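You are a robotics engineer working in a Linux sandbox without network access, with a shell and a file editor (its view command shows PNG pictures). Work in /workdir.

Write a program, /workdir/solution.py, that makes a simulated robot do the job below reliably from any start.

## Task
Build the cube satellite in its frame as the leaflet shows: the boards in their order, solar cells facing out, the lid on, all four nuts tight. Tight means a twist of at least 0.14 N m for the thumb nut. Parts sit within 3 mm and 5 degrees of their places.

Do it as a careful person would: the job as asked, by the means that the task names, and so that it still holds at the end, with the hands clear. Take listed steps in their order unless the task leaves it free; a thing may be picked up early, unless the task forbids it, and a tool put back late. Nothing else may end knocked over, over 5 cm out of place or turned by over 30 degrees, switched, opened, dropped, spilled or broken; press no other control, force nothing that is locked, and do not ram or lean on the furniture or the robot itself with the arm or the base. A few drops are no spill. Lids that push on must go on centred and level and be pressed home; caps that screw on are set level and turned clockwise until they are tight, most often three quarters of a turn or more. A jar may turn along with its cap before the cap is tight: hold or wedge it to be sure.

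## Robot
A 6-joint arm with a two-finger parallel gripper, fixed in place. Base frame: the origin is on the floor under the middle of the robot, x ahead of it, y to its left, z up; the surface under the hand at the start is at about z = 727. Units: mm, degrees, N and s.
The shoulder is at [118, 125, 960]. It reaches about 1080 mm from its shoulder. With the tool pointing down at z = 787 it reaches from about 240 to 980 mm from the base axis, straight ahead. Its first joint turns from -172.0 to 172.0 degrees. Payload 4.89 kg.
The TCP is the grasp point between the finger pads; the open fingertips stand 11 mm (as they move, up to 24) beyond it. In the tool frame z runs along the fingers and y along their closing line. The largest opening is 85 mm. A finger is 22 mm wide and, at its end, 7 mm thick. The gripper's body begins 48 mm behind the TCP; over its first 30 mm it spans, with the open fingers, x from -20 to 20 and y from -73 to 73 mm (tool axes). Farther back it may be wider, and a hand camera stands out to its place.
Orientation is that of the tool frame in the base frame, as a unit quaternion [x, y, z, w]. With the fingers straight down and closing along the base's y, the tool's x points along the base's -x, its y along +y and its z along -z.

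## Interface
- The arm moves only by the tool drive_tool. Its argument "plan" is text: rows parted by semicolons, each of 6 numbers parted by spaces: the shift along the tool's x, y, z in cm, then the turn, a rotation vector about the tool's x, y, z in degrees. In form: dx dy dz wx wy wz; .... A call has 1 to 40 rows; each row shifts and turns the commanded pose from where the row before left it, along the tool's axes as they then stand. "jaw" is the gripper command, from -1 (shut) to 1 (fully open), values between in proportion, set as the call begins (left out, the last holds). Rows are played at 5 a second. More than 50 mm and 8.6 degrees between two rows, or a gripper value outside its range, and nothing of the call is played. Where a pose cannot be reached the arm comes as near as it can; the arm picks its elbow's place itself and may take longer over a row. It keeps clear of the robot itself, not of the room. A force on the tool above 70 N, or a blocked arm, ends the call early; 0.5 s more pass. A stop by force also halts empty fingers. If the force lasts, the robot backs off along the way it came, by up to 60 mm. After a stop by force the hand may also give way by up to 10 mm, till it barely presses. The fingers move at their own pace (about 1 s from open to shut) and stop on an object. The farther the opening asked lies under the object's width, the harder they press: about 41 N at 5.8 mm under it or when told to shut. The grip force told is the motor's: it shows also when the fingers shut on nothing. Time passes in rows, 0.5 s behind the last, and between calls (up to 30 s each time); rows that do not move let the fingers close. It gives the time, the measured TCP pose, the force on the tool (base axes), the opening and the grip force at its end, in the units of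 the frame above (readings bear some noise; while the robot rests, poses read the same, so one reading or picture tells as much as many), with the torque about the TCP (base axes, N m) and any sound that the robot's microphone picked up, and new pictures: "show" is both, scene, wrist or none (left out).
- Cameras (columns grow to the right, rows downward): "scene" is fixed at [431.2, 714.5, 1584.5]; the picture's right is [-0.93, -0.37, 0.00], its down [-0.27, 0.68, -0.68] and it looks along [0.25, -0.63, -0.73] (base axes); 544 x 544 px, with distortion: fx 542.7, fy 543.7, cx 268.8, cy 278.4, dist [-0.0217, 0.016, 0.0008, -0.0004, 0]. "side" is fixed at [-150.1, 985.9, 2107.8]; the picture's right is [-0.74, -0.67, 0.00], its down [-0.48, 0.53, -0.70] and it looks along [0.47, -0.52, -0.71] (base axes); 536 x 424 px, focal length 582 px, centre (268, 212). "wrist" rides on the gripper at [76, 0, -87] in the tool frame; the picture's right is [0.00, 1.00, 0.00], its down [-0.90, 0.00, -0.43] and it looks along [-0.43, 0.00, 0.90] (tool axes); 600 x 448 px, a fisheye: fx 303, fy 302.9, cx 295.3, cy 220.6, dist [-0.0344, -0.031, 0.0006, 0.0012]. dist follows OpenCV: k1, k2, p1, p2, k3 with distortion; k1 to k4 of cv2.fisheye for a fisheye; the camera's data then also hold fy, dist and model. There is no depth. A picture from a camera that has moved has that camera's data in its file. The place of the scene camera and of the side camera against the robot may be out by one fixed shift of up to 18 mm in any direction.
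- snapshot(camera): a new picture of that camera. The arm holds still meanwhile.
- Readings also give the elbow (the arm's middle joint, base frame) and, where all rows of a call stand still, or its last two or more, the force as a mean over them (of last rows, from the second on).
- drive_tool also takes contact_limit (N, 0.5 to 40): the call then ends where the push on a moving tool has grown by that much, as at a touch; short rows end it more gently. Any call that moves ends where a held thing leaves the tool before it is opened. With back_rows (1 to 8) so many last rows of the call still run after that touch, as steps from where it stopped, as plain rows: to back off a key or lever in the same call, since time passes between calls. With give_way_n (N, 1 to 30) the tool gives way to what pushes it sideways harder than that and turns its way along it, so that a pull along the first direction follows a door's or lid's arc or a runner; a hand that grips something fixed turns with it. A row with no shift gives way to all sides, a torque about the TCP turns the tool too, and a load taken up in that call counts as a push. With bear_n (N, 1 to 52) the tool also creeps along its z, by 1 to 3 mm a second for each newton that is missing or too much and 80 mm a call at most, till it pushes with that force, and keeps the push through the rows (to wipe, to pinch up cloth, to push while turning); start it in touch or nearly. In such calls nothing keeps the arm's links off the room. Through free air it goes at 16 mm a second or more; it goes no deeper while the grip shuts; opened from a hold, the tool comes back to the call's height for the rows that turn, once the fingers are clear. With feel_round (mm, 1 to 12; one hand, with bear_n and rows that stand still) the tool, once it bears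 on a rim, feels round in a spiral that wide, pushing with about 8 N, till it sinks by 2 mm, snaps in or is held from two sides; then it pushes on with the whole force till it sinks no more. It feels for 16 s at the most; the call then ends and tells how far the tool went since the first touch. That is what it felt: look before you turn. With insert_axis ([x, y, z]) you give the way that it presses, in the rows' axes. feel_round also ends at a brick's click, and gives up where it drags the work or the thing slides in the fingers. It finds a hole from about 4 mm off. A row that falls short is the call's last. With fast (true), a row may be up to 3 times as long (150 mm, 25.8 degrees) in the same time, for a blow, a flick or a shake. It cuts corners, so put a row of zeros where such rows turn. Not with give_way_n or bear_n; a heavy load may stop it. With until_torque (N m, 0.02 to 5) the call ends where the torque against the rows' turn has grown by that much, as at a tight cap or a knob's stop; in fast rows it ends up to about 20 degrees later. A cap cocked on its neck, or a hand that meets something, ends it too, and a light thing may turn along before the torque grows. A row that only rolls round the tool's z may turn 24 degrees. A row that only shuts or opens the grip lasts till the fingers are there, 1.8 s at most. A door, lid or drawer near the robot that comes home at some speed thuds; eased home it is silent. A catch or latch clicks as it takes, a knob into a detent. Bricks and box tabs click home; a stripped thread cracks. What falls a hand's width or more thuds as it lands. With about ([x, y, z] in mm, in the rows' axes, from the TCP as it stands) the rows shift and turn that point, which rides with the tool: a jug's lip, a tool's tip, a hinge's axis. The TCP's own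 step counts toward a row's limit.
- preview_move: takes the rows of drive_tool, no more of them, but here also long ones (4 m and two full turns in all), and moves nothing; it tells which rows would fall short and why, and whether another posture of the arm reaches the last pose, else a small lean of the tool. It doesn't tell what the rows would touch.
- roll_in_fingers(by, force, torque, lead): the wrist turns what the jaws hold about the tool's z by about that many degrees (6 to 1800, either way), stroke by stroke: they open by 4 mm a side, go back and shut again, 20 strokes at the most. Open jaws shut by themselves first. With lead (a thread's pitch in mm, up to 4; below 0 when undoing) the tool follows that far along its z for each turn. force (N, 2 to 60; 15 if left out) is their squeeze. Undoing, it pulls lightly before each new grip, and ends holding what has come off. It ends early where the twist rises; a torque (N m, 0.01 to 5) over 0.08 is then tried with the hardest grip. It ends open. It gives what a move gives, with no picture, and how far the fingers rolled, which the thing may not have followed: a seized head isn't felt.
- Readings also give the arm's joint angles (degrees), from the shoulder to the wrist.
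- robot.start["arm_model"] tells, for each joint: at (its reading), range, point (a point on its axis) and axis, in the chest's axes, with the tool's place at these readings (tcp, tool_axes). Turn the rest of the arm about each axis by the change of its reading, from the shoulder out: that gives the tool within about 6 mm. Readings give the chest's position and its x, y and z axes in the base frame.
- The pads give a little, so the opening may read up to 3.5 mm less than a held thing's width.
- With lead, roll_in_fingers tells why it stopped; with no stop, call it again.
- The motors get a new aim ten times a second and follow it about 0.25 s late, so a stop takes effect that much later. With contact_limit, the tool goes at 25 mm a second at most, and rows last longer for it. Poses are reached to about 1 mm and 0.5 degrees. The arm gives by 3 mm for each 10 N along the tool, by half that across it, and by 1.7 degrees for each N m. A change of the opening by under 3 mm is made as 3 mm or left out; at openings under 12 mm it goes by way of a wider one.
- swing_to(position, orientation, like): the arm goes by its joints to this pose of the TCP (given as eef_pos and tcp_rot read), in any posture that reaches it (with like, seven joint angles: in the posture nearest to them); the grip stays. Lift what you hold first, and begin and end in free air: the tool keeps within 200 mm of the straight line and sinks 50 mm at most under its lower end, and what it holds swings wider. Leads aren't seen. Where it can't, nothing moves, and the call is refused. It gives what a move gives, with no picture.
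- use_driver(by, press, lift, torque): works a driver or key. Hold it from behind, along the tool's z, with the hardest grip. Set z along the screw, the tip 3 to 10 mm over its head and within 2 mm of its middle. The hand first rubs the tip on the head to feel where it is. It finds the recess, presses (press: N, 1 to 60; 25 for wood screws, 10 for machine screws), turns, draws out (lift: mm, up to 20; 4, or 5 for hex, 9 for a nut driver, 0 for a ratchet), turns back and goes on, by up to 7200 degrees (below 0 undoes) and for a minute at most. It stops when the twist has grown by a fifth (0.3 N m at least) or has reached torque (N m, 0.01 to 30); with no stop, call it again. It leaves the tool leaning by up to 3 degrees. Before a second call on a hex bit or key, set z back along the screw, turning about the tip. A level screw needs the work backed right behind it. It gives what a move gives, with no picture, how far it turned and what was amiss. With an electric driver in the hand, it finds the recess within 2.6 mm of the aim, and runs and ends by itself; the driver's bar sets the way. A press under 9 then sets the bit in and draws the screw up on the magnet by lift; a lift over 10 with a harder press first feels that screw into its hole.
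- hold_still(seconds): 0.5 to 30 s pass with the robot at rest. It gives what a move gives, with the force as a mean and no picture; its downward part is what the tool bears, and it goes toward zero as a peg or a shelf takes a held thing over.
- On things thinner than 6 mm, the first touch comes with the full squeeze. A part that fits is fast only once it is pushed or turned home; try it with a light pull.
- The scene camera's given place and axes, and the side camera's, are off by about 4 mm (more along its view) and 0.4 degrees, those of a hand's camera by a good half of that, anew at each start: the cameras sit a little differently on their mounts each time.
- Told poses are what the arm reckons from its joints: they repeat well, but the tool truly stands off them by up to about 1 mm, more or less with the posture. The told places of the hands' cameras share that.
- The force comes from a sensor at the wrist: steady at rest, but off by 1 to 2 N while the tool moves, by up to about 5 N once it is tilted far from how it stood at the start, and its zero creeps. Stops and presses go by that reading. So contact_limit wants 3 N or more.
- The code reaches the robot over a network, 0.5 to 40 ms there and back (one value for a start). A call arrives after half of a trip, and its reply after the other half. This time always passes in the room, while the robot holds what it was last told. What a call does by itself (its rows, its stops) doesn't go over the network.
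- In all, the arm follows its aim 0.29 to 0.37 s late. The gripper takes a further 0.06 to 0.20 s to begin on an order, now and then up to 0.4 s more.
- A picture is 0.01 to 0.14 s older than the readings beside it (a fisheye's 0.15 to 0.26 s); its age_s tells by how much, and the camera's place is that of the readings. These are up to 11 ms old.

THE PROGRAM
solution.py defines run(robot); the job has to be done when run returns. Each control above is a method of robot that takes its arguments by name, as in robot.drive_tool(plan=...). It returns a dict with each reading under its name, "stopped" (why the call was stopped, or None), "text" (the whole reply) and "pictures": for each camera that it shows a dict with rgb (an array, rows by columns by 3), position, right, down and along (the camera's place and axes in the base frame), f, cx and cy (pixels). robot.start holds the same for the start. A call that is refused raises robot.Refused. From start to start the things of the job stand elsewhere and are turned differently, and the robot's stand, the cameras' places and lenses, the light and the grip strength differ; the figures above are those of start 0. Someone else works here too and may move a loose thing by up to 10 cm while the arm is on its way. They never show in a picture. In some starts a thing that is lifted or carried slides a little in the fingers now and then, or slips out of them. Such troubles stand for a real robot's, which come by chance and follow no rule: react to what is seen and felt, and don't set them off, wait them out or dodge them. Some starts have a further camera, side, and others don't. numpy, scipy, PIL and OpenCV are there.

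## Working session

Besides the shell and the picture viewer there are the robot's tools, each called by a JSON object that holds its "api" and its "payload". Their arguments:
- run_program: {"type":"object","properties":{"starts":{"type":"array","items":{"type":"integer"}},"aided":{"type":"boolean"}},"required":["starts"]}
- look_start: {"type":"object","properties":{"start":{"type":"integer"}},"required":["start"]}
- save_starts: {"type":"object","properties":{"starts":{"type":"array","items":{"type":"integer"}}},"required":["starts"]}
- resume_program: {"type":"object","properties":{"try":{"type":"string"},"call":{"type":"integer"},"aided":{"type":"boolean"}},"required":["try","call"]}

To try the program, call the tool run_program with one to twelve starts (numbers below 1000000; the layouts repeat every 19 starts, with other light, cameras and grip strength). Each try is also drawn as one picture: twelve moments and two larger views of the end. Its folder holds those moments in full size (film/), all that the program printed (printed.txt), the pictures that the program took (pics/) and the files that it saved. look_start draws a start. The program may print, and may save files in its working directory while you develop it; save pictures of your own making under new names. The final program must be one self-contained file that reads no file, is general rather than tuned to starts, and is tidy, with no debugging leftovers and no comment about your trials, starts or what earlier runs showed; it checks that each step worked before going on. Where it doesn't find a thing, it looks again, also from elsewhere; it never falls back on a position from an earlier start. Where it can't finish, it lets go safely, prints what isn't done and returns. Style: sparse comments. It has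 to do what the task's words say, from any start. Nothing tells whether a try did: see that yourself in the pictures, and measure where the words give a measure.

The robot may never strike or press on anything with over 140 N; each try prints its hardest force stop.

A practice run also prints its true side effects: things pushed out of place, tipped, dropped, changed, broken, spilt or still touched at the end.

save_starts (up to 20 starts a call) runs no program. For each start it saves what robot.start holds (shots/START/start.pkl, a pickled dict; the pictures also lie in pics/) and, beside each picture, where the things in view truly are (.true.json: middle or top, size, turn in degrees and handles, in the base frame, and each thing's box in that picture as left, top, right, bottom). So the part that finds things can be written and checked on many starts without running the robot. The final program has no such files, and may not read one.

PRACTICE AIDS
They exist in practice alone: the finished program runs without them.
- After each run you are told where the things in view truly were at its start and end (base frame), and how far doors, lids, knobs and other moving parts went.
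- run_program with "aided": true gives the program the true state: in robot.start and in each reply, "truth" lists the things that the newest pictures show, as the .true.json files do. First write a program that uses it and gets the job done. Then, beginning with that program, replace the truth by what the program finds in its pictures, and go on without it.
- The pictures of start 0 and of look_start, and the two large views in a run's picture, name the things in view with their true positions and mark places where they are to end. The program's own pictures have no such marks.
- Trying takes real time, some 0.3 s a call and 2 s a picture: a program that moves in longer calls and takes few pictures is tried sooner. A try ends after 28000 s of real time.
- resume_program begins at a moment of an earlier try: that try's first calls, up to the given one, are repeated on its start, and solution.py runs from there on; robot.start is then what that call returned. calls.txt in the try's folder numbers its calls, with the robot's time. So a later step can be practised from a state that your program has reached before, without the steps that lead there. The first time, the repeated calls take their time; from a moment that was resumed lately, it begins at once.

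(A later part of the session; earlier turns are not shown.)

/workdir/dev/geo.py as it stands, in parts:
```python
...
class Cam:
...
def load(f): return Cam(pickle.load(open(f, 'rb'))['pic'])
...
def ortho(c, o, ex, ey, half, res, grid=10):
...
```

View /workdir/v/a.png

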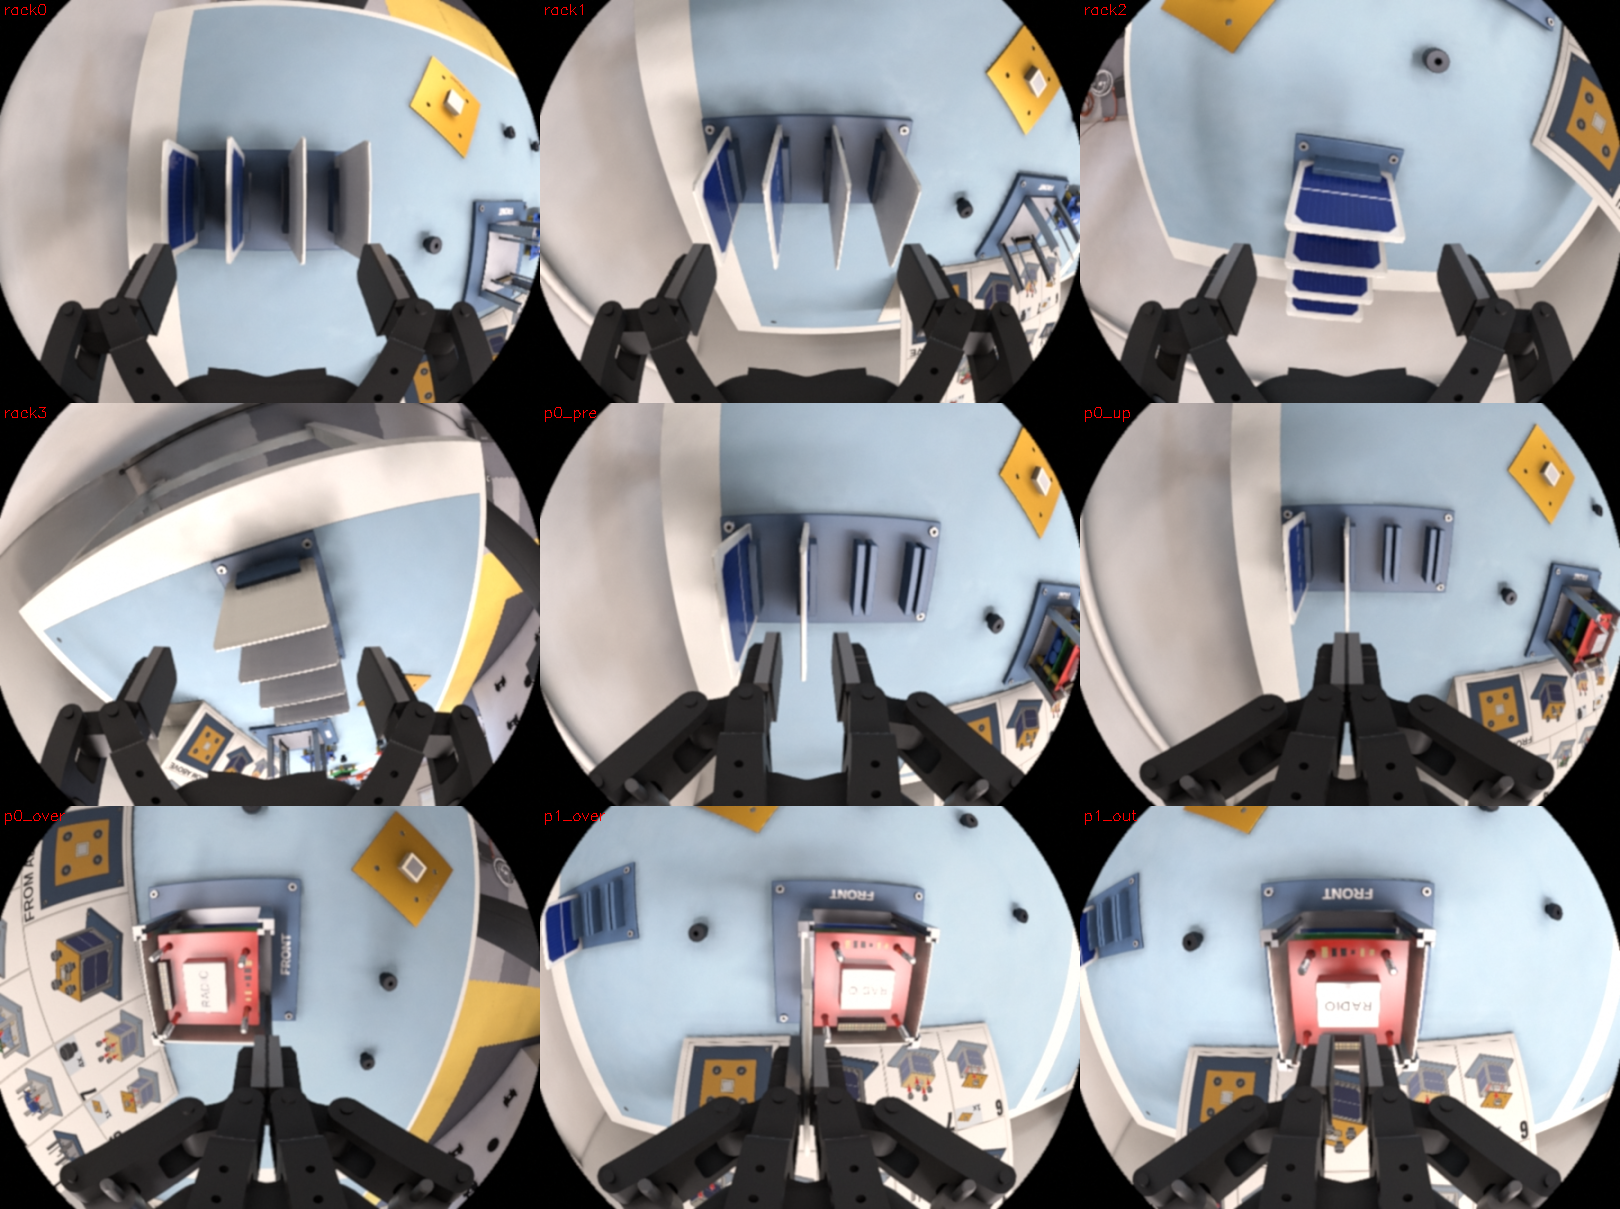

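```bash
cd /workdir; mkdir -p src; cat > src/a_head.py <<'E'
"""Builds the cube satellite: three boards, four solar panels, the lid and four thumb nuts."""
import itertools

import cv2
import numpy as np
from scipy import ndimage
from scipy.optimize import least_squares
from scipy.spatial.transform import Rotation

DOWN = np.diag([-1.0, 1.0, -1.0])
UP = np.array([0.0, 0.0, 1.0])
STILL = np.zeros(6)


class Trouble(Exception):
    """A step that didn't work."""


def norm(v):
    return np.linalg.norm(v, axis=-1)


def wrap(angle):
    return (angle + 180) % 360 - 180


def turn(vector):
    return Rotation.from_rotvec(vector, degrees=True).as_matrix()


def vector_of(R):
    return Rotation.from_matrix(R).as_rotvec(degrees=True)


def heading(v):
    return np.degrees(np.arctan2(v[1], v[0]))


class Pose:
    def __init__(self, p=(0, 0, 0), R=np.eye(3)):
        self.p, self.R = np.array(p, float), R

    def __matmul__(self, other):
        return Pose(self(other.p), self.R @ other.R)

    def __call__(self, points):
        return np.asarray(points, float) @ self.R.T + self.p

    def inverse(self):
        return Pose(-self.R.T @ self.p, self.R.T)

    def shifted(self, v):
        return Pose(self.p + v, self.R)

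    def raised(self, height):
        return self.shifted(UP * height)

    def at_height(self, z):
        return self.raised(z - self.p[2])

    def nudged(self, d):
        """Shifted by d[:3] and turned by d[3:], in its own axes."""
        return self @ Pose(d[:3], turn(d[3:]))

    def tipped(self, vector):
        return Pose(self.p, turn(vector) @ self.R)

    @property
    def yaw(self):
        return heading(self.R[:, 0])


def level(p, yaw=0.0):
    return Pose(p, turn(UP * yaw))


def hand_at(p, yaw=0.0):
    """Fingers down; the camera is on the side opposite to the heading yaw."""
    return Pose(p, turn(UP * yaw) @ DOWN)


def lean_of(up):
    """The level rotation vector that takes the vertical to this direction."""
    axis = np.cross(UP, up)
    return axis / (norm(axis) + 1e-12) * np.degrees(np.arctan2(norm(axis), up[2]))
E
cat > src/b_arm.py <<'E'


class Arm:
    """Moves the tool to poses in the base frame and keeps the latest readings."""

    def __init__(self, robot):
        self.robot = robot
        model = robot.start['arm_model']
        point = np.array(model['point']) + robot.start['chest position']
        tcp = np.array(model['tcp']) + robot.start['chest position']
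        side, wrist = np.array(model['axis'][1]), np.array(model['axis'][5])
        self.base = point[0]
        self.offset = (point[5] - point[0]) @ side
        self.links = sum(norm(np.cross(point[b] - point[a], side)) for a, b in ((1, 3), (3, 4)))
        self.knuckle = abs((point[6] - point[5]) @ wrist)
        self.length = norm(np.cross(tcp - point[5], wrist))
        self.roll_limit = model['range'][6][1] - 4
        self.mount = np.zeros(6)
        self.read(robot.start)
        self.resync()

    def read(self, reply):
        self.reply = reply
        self.pose = Pose(reply['eef_pos'], Rotation.from_quat(reply['tcp_rot']).as_matrix())
        self.force = np.array(reply.get('mean force', reply['wrist_force']), float)
        self.width = reply['grip_width']
        self.stopped = reply['stopped']

    def resync(self):
        self.aim = self.pose.shifted(-self.force * [0.15, 0.15, 0.3])
        self.samples = 0

    def posture(self, pose):
        """First joint, last joint and the spare length of the arm at a pose."""
        wrist = pose.p - self.length * pose.R[:, 2] - self.base
        first = heading(wrist) - np.degrees(np.arcsin(min(1, self.offset / norm(wrist[:2]))))
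        side = turn(UP * first)[:, 1]
        out = np.cross(pose.R[:, 2], side)
        out /= norm(out)
        spare = self.links - norm(wrist - self.offset * side - self.knuckle * out)
        return first, np.degrees(np.arctan2(-side @ pose.R[:, 0], side @ pose.R[:, 1])), spare

    def reaches(self, pose, spare=8.0):
        _, roll, left = self.posture(pose)
        return left >= spare and abs(roll) <= self.roll_limit

    def within_reach(self, pose, spare=8.0):
        """The pose, leant outward as far as the arm's length requires."""
        for _ in range(12):
            first, _, left = self.posture(pose)
            if left > spare - 0.1:
                break
            pose = pose.tipped(turn(UP * first)[:, 1] * (left - spare) / 4.2)
        return pose

    def angles(self, pose):
        lean = lean_of(-pose.R[:, 2])
        first, roll, _ = self.posture(pose)
        yaw = heading((turn(-lean) @ pose.R @ DOWN)[:, 0])
        return np.r_[lean[:2], first - roll + wrap(yaw - first + roll)]

    def path(self, goal, step, swing):
        start, a, b = self.aim, self.angles(self.aim), self.angles(goal)
        n = int(np.ceil(max(0.5, norm(goal.p - start.p) / step, norm(b - a) / swing)))
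        spare = min(8.0, self.posture(start)[2], self.posture(goal)[2])
        poses = [start]
        for t in np.arange(1, n) / n:
            c = a + t * (b - a)
            pose = hand_at(start.p + t * (goal.p - start.p), c[2]).tipped([c[0], c[1], 0])
            poses.append(self.within_reach(pose, spare))
        steps = [p.inverse() @ q for p, q in zip(poses, poses[1:] + [goal])]
        return [np.r_[s.p, vector_of(s.R)] for s in steps]

    def drive(self, rows, width=None, **options):
        if width is not None:
            options['jaw'] = float(np.clip(width / 42.5 - 1, -1, 1))
        plan = '; '.join(' '.join(f'{v:.4f}' for v in row / [10, 10, 10, 1, 1, 1]) for row in rows)
        self.read(self.robot.drive_tool(plan=plan, **options))
        for row in rows:
            self.aim = self.aim.nudged(row)
        error = self.aim.inverse() @ self.pose
        loaded = norm(self.force) > 3.5
        if self.stopped or 'bear_n' in options or (norm(error.p) > 3 and not loaded):
            self.resync()
        elif not loaded:
            # The aim can't be read back, so it is averaged from the readings.
            self.samples += 1
            self.aim = self.aim.nudged(np.r_[error.p, vector_of(error.R)] * max(1 / self.samples, 0.25))
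        return not self.stopped

    def go(self, goal, step=40.0, swing=7.0, rest=0, **options):
        rows = self.path(goal, step, swing) + [STILL] * rest
        while len(rows) > 40:
            early = {k: v for k, v in options.items() if k != 'show'}
            if not self.drive(rows[:36], **early):
                return False
            rows = rows[36:]
        return self.drive(rows, **options)

    def settle(self, goal, tolerance=0.3):
        """Goes to a pose and corrects the sideways error that is left."""
        self.go(goal, step=20, rest=1)
        for _ in range(4):
            error = (goal.p - self.pose.p) * [1, 1, 0]
            if norm(error) < tolerance:
                break
            self.go(Pose(self.aim.p + 0.8 * error, goal.R))

    def grip(self, width):
        self.drive([STILL], width=width)
        return self.width

    def look(self):
        self.drive([STILL] * 2, show='wrist')
        return View(self.reply['pictures']['wrist'], self.mount, self.pose, self.width)
E
cat > src/c_view.py <<'E'


class View:
    """A picture of the hand camera, with the pose of the tool that took it."""

    def __init__(self, picture, mount, tool, width):
        self.picture, self.tool, self.width = picture, tool, width
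        self.rgb = picture['rgb'].astype(np.float32)
        self.told = Pose(picture['position'], np.array([picture[k] for k in ('right', 'down', 'along')]).T)
        self.camera = self.told.nudged(mount)
        self.focal = np.array([picture['f'], picture.get('fy', picture['f'])])
        self.centre = np.array([picture['cx'], picture['cy']])
        self.dist = np.array(picture['dist'], float)

    def project(self, points, camera=None):
        camera = camera or self.camera
        q = (np.asarray(points, float) - camera.p) @ camera.R
        r = norm(q[..., :2]) + 1e-9
        t = np.minimum(np.arctan2(r, q[..., 2]), 1.4)
        bent = t * np.polyval(np.r_[self.dist[::-1], 1], t * t)
        return q[..., :2] * (bent / r)[..., None] * self.focal + self.centre
E
cat > dev/dbg.py <<'E'

import pickle
np.set_printoptions(suppress=True, precision=2, linewidth=200)
def save(name, v, arm):
    pickle.dump(dict(pic=v.picture, p=v.tool.p, R=v.tool.R, width=v.width, truth=arm.reply.get('truth'), mount=arm.mount, j=arm.reply['joint angles']), open(name + '.pkl', 'wb'))
E
cat > dev/e9.py <<'E'

def run(robot):
    a = Arm(robot)
    T = robot.start['truth']
    P = [t['centre'] for t in T if 'panel' in t['name']]
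    rx, y0 = P[0][0], max(p[1] for p in P)
    F = np.array([rx + 80, y0 + 275.])
    def shot(name, pose, **k):
        pose = a.within_reach(pose)
        a.go(pose, **k); v = a.look(); save(name, v, a)
        po = a.posture(a.pose); j = a.reply['joint angles']
        if norm(a.pose.p - pose.p) > 1.5 or abs(po[0] - j[0]) > .3 or abs(po[1] - j[6]) > .3 or a.stopped: print(name, a.pose.p - pose.p, np.array(po), j, a.stopped)
    def aim(target, yaw, z, back=0., lean=(0, 0, 0)):
        h = hand_at([*target[:2], z], yaw).tipped(lean)
        return h.shifted(-back * turn(UP * yaw)[:, 0])
    pts = [(600, -300), (800, -300), (800, 30), (780, 360), (580, 360), (600, 30)]
    for i, p in enumerate(pts):
        shot(f'sv{i}', hand_at([*p, 1030], 0))
    for i, (yaw, z, back) in enumerate(((0, 880, 20), (-90, 880, 0), (-160, 880, 0), (90, 880, 0), (150, 880, 0), (0, 980, -40))):
        shot(f'fr{i}', aim(F, yaw, z, back))
    for i, lean in enumerate(((25, 0, 0), (-25, 0, 0), (0, -22, 0))):
        R = turn(lean)
        shot(f'ft{i}', Pose(np.r_[F, 740] + R @ [0, 0, 175], R @ DOWN))
    a.go(hand_at([*F, 900], 0))
    seen = set()
    for t in sorted(T, key=lambda t: -t['centre'][1]):
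        n = t['name'].split()[0]
        if n not in ('battery', 'computer', 'radio', 'antenna', 'thumb'): continue
        c = t['centre']; k = sum(s[0] == n for s in seen); seen.add((n, k))
        j1 = a.posture(hand_at(c))[0]
        yaw = j1 + np.clip(wrap(t['yaw'] + 90 - j1), -160, 160) if n != 'thumb' else j1
        shot(f'{n}{k}_a', aim(c, j1, 885, 0))
        if n != 'thumb': shot(f'{n}{k}_b', aim(c, yaw, 875, 0))
        elif np.abs(c[:2] - F).max() > 150 and c[0] < F[0] - 40 and c[1] > y0 + 120 and a.reaches(hand_at([*c[:2], 880], j1)):
            shot(f'{n}{k}_b', aim(c, j1, 800, 0)); a.go(hand_at([*c[:2], 885], j1))
    shot('rk0', hand_at([rx, y0 - 70, 900], 0))
    shot('rk1', hand_at([rx, y0, 860], 0))
    shot('rk2', hand_at([rx, y0 + 20, 860], -90))
    shot('rk3', hand_at([rx, y0 - 25, 870], -90))
    if abs(robot.start['eef_pos'][0] - 602.8) < .2:
        a.go(hand_at([500, 0, 1100], 0))
        pic = robot.start['pictures']['scene']
        c = np.array(pic['position']) + np.array(pic['along']) * 520 + np.array(pic['down']) * 110
        def scene(name):
            o = robot.snapshot(camera='scene'); pickle.dump(dict(pic=o['pictures']['scene'], p=a.pose.p, R=a.pose.R, width=a.width), open(name + '.pkl', 'wb'))
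        z = np.array(pic['down']); y = -np.array(pic['along']); R = Rotation.from_matrix(np.array([np.cross(y, z), y, z]).T).as_matrix()
        for i, (r, w) in enumerate(((0, 85), (90, 85), (90, 55), (90, 20), (-90, 85))):
            g = Pose(c, R @ turn([0, 0, r])); print(a.posture(g))
            a.go(g, rest=3, width=w); scene(f'g{i}'); print(a.pose.p - c, a.reply['joint angles'])
E
cat src/a_head.py src/b_arm.py src/c_view.py dev/dbg.py dev/e9.py > solution.py; python3 - <<'E'
import sys; sys.path.insert(0,'/workdir')
from solution import *
class Rb: start=pickle.load(open('/workdir/shots/0/start.pkl','rb'))
a=Arm(Rb); print(a.base,a.offset,a.links,a.knuckle,a.length,a.posture(a.pose),a.angles(a.pose))
for y in (0,90,170,-170): print(a.posture(hand_at([900,0,900],y)), a.angles(hand_at([900,0,900],y)))
g=a.within_reach(hand_at([970,320,880],0)); print(a.posture(g),a.angles(g))
print(np.array(a.path(g,40,7))[[0,-1]])
E
```

```text
[ 60.    0.  960.3] 134.04454 816.8585369891127 99.97651999999995 241.98540512616387 (np.float64(-24.67683485141768), np.float64(24.56219993251421), np.float64(261.1992461393148)) [ 0.    0.11 -0.11]
(np.float64(-9.182334976712841), np.float64(9.182334976712841), np.float64(65.30765564218382)) [ 0. -0. -0.]
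(np.float64(-9.182334976712841), np.float64(99.18233497671282), np.float64(65.30765564218382)) [   0.   -0. -270.]
(np.float64(-9.182334976712841), np.float64(179.18233497671287), np.float64(65.30765564218382)) [   0.   -0. -190.]
(np.float64(-9.182334976712841), np.float64(-160.8176650232872), np.float64(65.30765564218382)) [  0.  -0. 190.]
(np.float64(11.38644835803275), np.float64(-11.38644835803275), np.float64(9.274237608795602)) [  2.89 -14.37  -0.  ]
[[-24.45  28.19  12.1   -0.19  -0.97  -0.01]
 [-20.84  27.41  18.79  -0.19  -0.97  -0.01]]
```

```bash
cd /workdir; sed -i 's/np.arctan2(-side @ pose.R\[:, 0\]/np.arctan2(side @ pose.R[:, 0]/' src/b_arm.py; cat src/a_head.py src/b_arm.py src/c_view.py dev/dbg.py dev/e9.py > solution.py; python3 - <<'E'
import sys; sys.path.insert(0,'/workdir')
from solution import *
class Rb: start=pickle.load(open('/workdir/shots/0/start.pkl','rb'))
a=Arm(Rb); print(a.posture(a.pose),a.angles(a.pose))
for y in (0,90,170,-170): print(a.posture(hand_at([900,0,900],y)), a.angles(hand_at([900,0,900],y)))
for s in range(19):
    st=pickle.load(open(f'/workdir/shots/{s}/start.pkl','rb')); print(st['joint angles'], st['tcp_rot'], st['chest position'], st['pictures']['wrist']['f'], st['pictures']['wrist']['rgb'].shape)
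E
```

```text
(np.float64(-24.67683485141768), np.float64(-24.56219993251421), np.float64(261.1992461393148)) [ 0.    0.11 -0.11]
(np.float64(-9.182334976712841), np.float64(-9.182334976712841), np.float64(65.30765564218382)) [ 0. -0.  0.]
(np.float64(-9.182334976712841), np.float64(-99.18233497671282), np.float64(65.30765564218382)) [ 0. -0. 90.]
(np.float64(-9.182334976712841), np.float64(-179.18233497671287), np.float64(65.30765564218382)) [  0.  -0. 170.]
(np.float64(-9.182334976712841), np.float64(160.8176650232872), np.float64(65.30765564218382)) [   0.   -0. -170.]
[-24.7, 7.0, 0.0, 94.4, 101.4, 90.0, -24.6] [0.001, 1.0, 0.0, -0.001] [-0.0, -0.0, 960.3] 303.0 (448, 600, 3)
[-17.7, 0.5, 0.0, 102.0, 102.5, 89.9, -17.7] [0.0, 1.0, 0.001, 0.0] [0.1, -0.2, 960.0] 303.0 (448, 600, 3)
[13.2, 7.2, 0.0, 90.1, 97.3, 90.0, 13.2] [-0.001, 1.0, 0.0, 0.0] [-0.1, -0.0, 960.1] 303.0 (448, 600, 3)
[-62.7, 7.3, 0.0, 95.7, 103.1, 90.0, -62.7] [0.0, 1.0, 0.0, 0.0] [0.0, -0.1, 960.0] 303.0 (448, 600, 3)
[-45.4, 0.3, 0.0, 93.5, 93.8, 90.0, -45.4] [0.001, 1.0, 0.0, 0.0] [0.0, -0.1, 960.0] 303.0 (448, 600, 3)
[1.7, 3.4, 0.0, 102.3, 105.7, 90.0, 1.8] [0.001, 1.0, 0.0, -0.001] [0.1, 0.1, 960.1] 303.0 (448, 600, 3)
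[-47.5, -5.7, 0.0, 104.3, 98.6, 90.0, -47.5] [0.0, 1.0, 0.0, 0.0] [-0.1, 0.1, 959.7] 303.0 (448, 600, 3)
[-76.3, -15.8, 0.0, 112.8, 97.0, 90.0, -76.3] [0.0, 1.0, 0.0, 0.0] [-0.1, 0.1, 960.2] 303.0 (448, 600, 3)
[2.0, 2.6, 0.0, 90.2, 92.8, 90.0, 2.0] [0.0, 1.0, 0.0, 0.0] [0.1, 0.2, 959.9] 303.0 (448, 600, 3)
[-57.0, 13.3, 0.0, 90.0, 103.4, 89.8, -56.9] [0.001, 1.0, 0.001, 0.001] [0.0, -0.2, 959.9] 303.0 (448, 600, 3)
[-51.4, 6.5, 0.0, 85.9, 92.4, 89.9, -51.4] [0.001, 1.0, 0.001, 0.001] [-0.0, -0.1, 960.1] 303.0 (448, 600, 3)
[-40.6, -6.3, 0.0, 108.8, 102.4, 90.0, -40.6] [0.0, 1.0, 0.0, 0.0] [-0.1, -0.1, 960.0] 303.0 (448, 600, 3)
[-25.0, -0.9, 0.0, 96.8, 95.9, 90.0, -24.9] [0.0, 1.0, 0.0, 0.0] [-0.1, -0.0, 960.0] 303.0 (448, 600, 3)
[-7.5, 7.2, 0.0, 86.3, 93.4, 90.0, -7.5] [0.0, 1.0, 0.0, 0.0] [0.1, -0.1, 959.7] 303.0 (448, 600, 3)
[-17.8, -0.2, 0.0, 101.8, 101.6, 90.0, -17.8] [0.0, 1.0, 0.0, 0.0] [-0.1, 0.1, 960.2] 303.0 (448, 600, 3)
[24.5, -8.0, 0.0, 112.0, 104.0, 90.0, 24.5] [0.0, 1.0, 0.0, 0.0] [-0.0, -0.1, 959.9] 303.0 (448, 600, 3)
[-44.9, 11.5, 0.0, 83.3, 94.8, 90.0, -44.9] [0.001, 1.0, 0.0, 0.0] [-0.1, 0.1, 960.0] 303.0 (448, 600, 3)
[-51.2, 8.7, 0.0, 85.1, 93.8, 90.0, -51.2] [0.001, 1.0, 0.0, 0.0] [0.0, -0.2, 960.0] 303.0 (448, 600, 3)
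[-64.9, -8.2, 0.0, 110.9, 102.8, 90.1, -64.7] [0.002, 1.0, -0.001, 0.0] [0.1, 0.1, 960.1] 303.0 (448, 600, 3)
```

{"api": "run_program", "payload": {"starts": [0,6], "aided": true}}

```text
start 0: the program ran to its end; ended at 144 s after 83 calls; force stops 0; side effects: none; picture: runs/011_start0/film.png
truly, at the start (base frame, mm): battery board middle [793.0, 205.0, 749.0], turned 92.0 degrees; computer board middle [755.0, 470.0, 747.0], turned -34.0 degrees; radio board middle [597.0, 307.0, 746.0], turned -148.0 degrees; solar panel middle [735.0, -205.0, 776.0], turned -180.0 degrees; solar panel middle [735.0, -251.0, 776.0], turned -180.0 degrees; solar panel middle [735.0, -299.0, 776.0], turned 180.0 degrees; solar panel middle [735.0, -345.0, 776.0], turned -180.0 degrees; antenna lid middle [610.0, -39.0, 735.0], turned -123.0 degrees; thumb nut middle [739.0, 305.0, 738.0], turned 60.0 degrees; thumb nut middle [630.0, 96.0, 738.0], turned 106.0 degrees; thumb nut middle [636.0, 210.0, 738.0], turned -179.0 degrees; thumb nut middle [784.0, -90.0, 738.0], turned -90.0 degrees
truly, at the end (base frame, mm): battery board middle [793.0, 205.0, 749.0], turned 92.0 degrees; computer board middle [755.0, 470.0, 747.0], turned -34.0 degrees; radio board middle [597.0, 307.0, 746.0], turned -148.0 degrees; solar panel middle [735.0, -205.0, 776.0], turned -180.0 degrees; solar panel middle [735.0, -251.0, 776.0], turned -180.0 degrees; solar panel middle [735.0, -299.0, 776.0], turned 180.0 degrees; solar panel middle [735.0, -345.0, 776.0], turned -180.0 degrees; antenna lid middle [610.0, -39.0, 735.0], turned -123.0 degrees; thumb nut middle [739.0, 305.0, 738.0], turned 60.0 degrees; thumb nut middle [630.0, 96.0, 738.0], turned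 106.0 degrees; thumb nut middle [636.0, 210.0, 738.0], turned -179.0 degrees; thumb nut middle [784.0, -90.0, 738.0], turned -90.0 degrees
sv2 [-1.6 -0.3  0.2] [ -8.16  -8.51 118.37] [-8.2, 33.7, 0.0, 62.5, 96.5, 89.9, -8.6] None
thumb2_a [0.  0.5 1.5] [ -3.75   0.03 325.8 ] [-3.8, 19.9, 0.0, 106.2, 126.4, 90.1, 0.1] None
(np.float64(16.260138158411273), np.float64(-8.408468058553234), np.float64(208.78565068715875))
[0.69 0.73 0.03] [16.3, 15.8, 0.0, 83.9, 94.0, 43.2, -8.1]
(np.float64(16.260138158411273), np.float64(81.59153194144676), np.float64(208.78565068715875))
[ 1.19  0.53 -0.37] [16.3, 16.0, 0.0, 83.7, 93.4, 43.1, 81.5]
(np.float64(16.260138158411273), np.float64(81.59153194144676), np.float64(208.78565068715875))
[ 1.19  0.53 -0.37] [16.3, 16.0, 0.0, 83.7, 93.4, 43.1, 81.5]
(np.float64(16.260138158411273), np.float64(81.59153194144676), np.float64(208.78565068715875))
[ 0.09  0.03 -0.37] [16.3, 15.8, 0.0, 83.8, 93.4, 43.1, 81.5]
(np.float64(16.260138158411273), np.float64(-98.40846805855323), np.float64(208.78565068715875))
[-0.01  0.43 -0.07] [16.3, 15.8, 0.0, 83.8, 93.6, 43.2, -98.1]

start 6: the program ran to its end; ended at 123 s after 66 calls; force stops 0; side effects: none; picture: runs/011_start6/film.png
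truly, at the start (base frame, mm): battery board middle [680.0, -124.0, 749.0], turned -100.0 degrees; computer board middle [921.0, 87.0, 747.0], turned 110.0 degrees; radio board middle [731.0, 139.0, 746.0], turned -101.0 degrees; solar panel middle [835.0, -355.0, 776.0], turned -180.0 degrees; solar panel middle [835.0, -401.0, 776.0], turned -180.0 degrees; solar panel middle [835.0, -449.0, 776.0], turned 180.0 degrees; solar panel middle [835.0, -495.0, 776.0], turned -180.0 degrees; antenna lid middle [849.0, -243.0, 735.0], turned 87.0 degrees; thumb nut middle [836.0, 92.0, 738.0], turned -21.0 degrees; thumb nut middle [785.0, -128.0, 738.0], turned -163.0 degrees; thumb nut middle [785.0, 24.0, 738.0], turned -92.0 degrees; thumb nut middle [900.0, 213.0, 738.0], turned -6.0 degrees
truly, at the end (base frame, mm): battery board middle [680.0, -124.0, 749.0], turned -100.0 degrees; computer board middle [921.0, 87.0, 747.0], turned 110.0 degrees; radio board middle [731.0, 139.0, 746.0], turned -101.0 degrees; solar panel middle [835.0, -355.0, 776.0], turned -180.0 degrees; solar panel middle [835.0, -401.0, 776.0], turned -180.0 degrees; solar panel middle [835.0, -449.0, 776.0], turned 180.0 degrees; solar panel middle [835.0, -495.0, 776.0], turned -180.0 degrees; antenna lid middle [849.0, -243.0, 735.0], turned 87.0 degrees; thumb nut middle [836.0, 92.0, 738.0], turned -21.0 degrees; thumb nut middle [785.0, -128.0, 738.0], turned -163.0 degrees; thumb nut middle [785.0, 24.0, 738.0], turned -92.0 degrees; thumb nut middle [900.0, 213.0, 738.0], turned -6.0 degrees; leaflet middle [1111.0, -156.0, 860.0], turned -91.0 degrees
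antenna0_b [0.  0.  1.7] [-26.43 156.78  84.97] [-26.4, 52.3, 0.0, 52.7, 105.0, 90.1, 156.8] None
```

```bash
cd /workdir; cat > dev/load.py <<'E'
import sys,pickle,os,glob
_src=''.join(open(f).read() for f in sorted(glob.glob('/workdir/src/*.py')))
exec(compile(_src,'SRC','exec'))
np.set_printoptions(suppress=True, precision=2, linewidth=200)
def ld(f,mount=None):
    d=pickle.load(open(f if f.endswith('.pkl') else f+'.pkl','rb'))
    v=View(d['pic'],d['mount'] if mount is None else mount,Pose(d['p'],d['R']),d['width']); v.truth=d.get('truth'); v.name=f.split('/')[-1].replace('.pkl','')
    return v
def bgr(im): return np.clip(im,0,255).astype(np.uint8)[:,:,::-1].copy() if im.ndim==3 else cv2.cvtColor(np.clip(im,0,255).astype(np.uint8),cv2.COLOR_GRAY2BGR)
def sheet(ims,cols,out='/workdir/v/a.png',names=None,scale=1):
    ims=[cv2.resize(i,None,fx=scale,fy=scale,interpolation=cv2.INTER_AREA if scale<1 else cv2.INTER_CUBIC) if scale!=1 else i.copy() for i in ims]
    for i,n in zip(ims,names or []): cv2.putText(i,str(n),(3,12),0,0.42,(0,0,255),1)
    h=max(i.shape[0] for i in ims); w=max(i.shape[1] for i in ims)
    ims=[cv2.copyMakeBorder(i,0,h-i.shape[0]+2,0,w-i.shape[1]+2,0) for i in ims]
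    while len(ims)%cols: ims.append(np.zeros_like(ims[0]))
    cv2.imwrite(out,np.vstack([np.hstack(ims[i:i+cols]) for i in range(0,len(ims),cols)]))
E
python3 - <<'E'
import sys; sys.path.insert(0,'/workdir/dev')
from load import *
import geo
ims=[]
for i in range(5):
    d=pickle.load(open(f'runs/011_start0/g{i}.pkl','rb')); c=geo.Cam(d['pic']); R=d['R']
    ex=R[:,0] if i==0 else R[:,1]
    im=geo.ortho(c,d['p']-R[:,2]*100,ex,R[:,2],150,.6,grid=20)
    ims.append(im); print(d['width'])
sheet(ims,3)
E
```

```text
85.1
85.1
55.1
20.5
85.1
```

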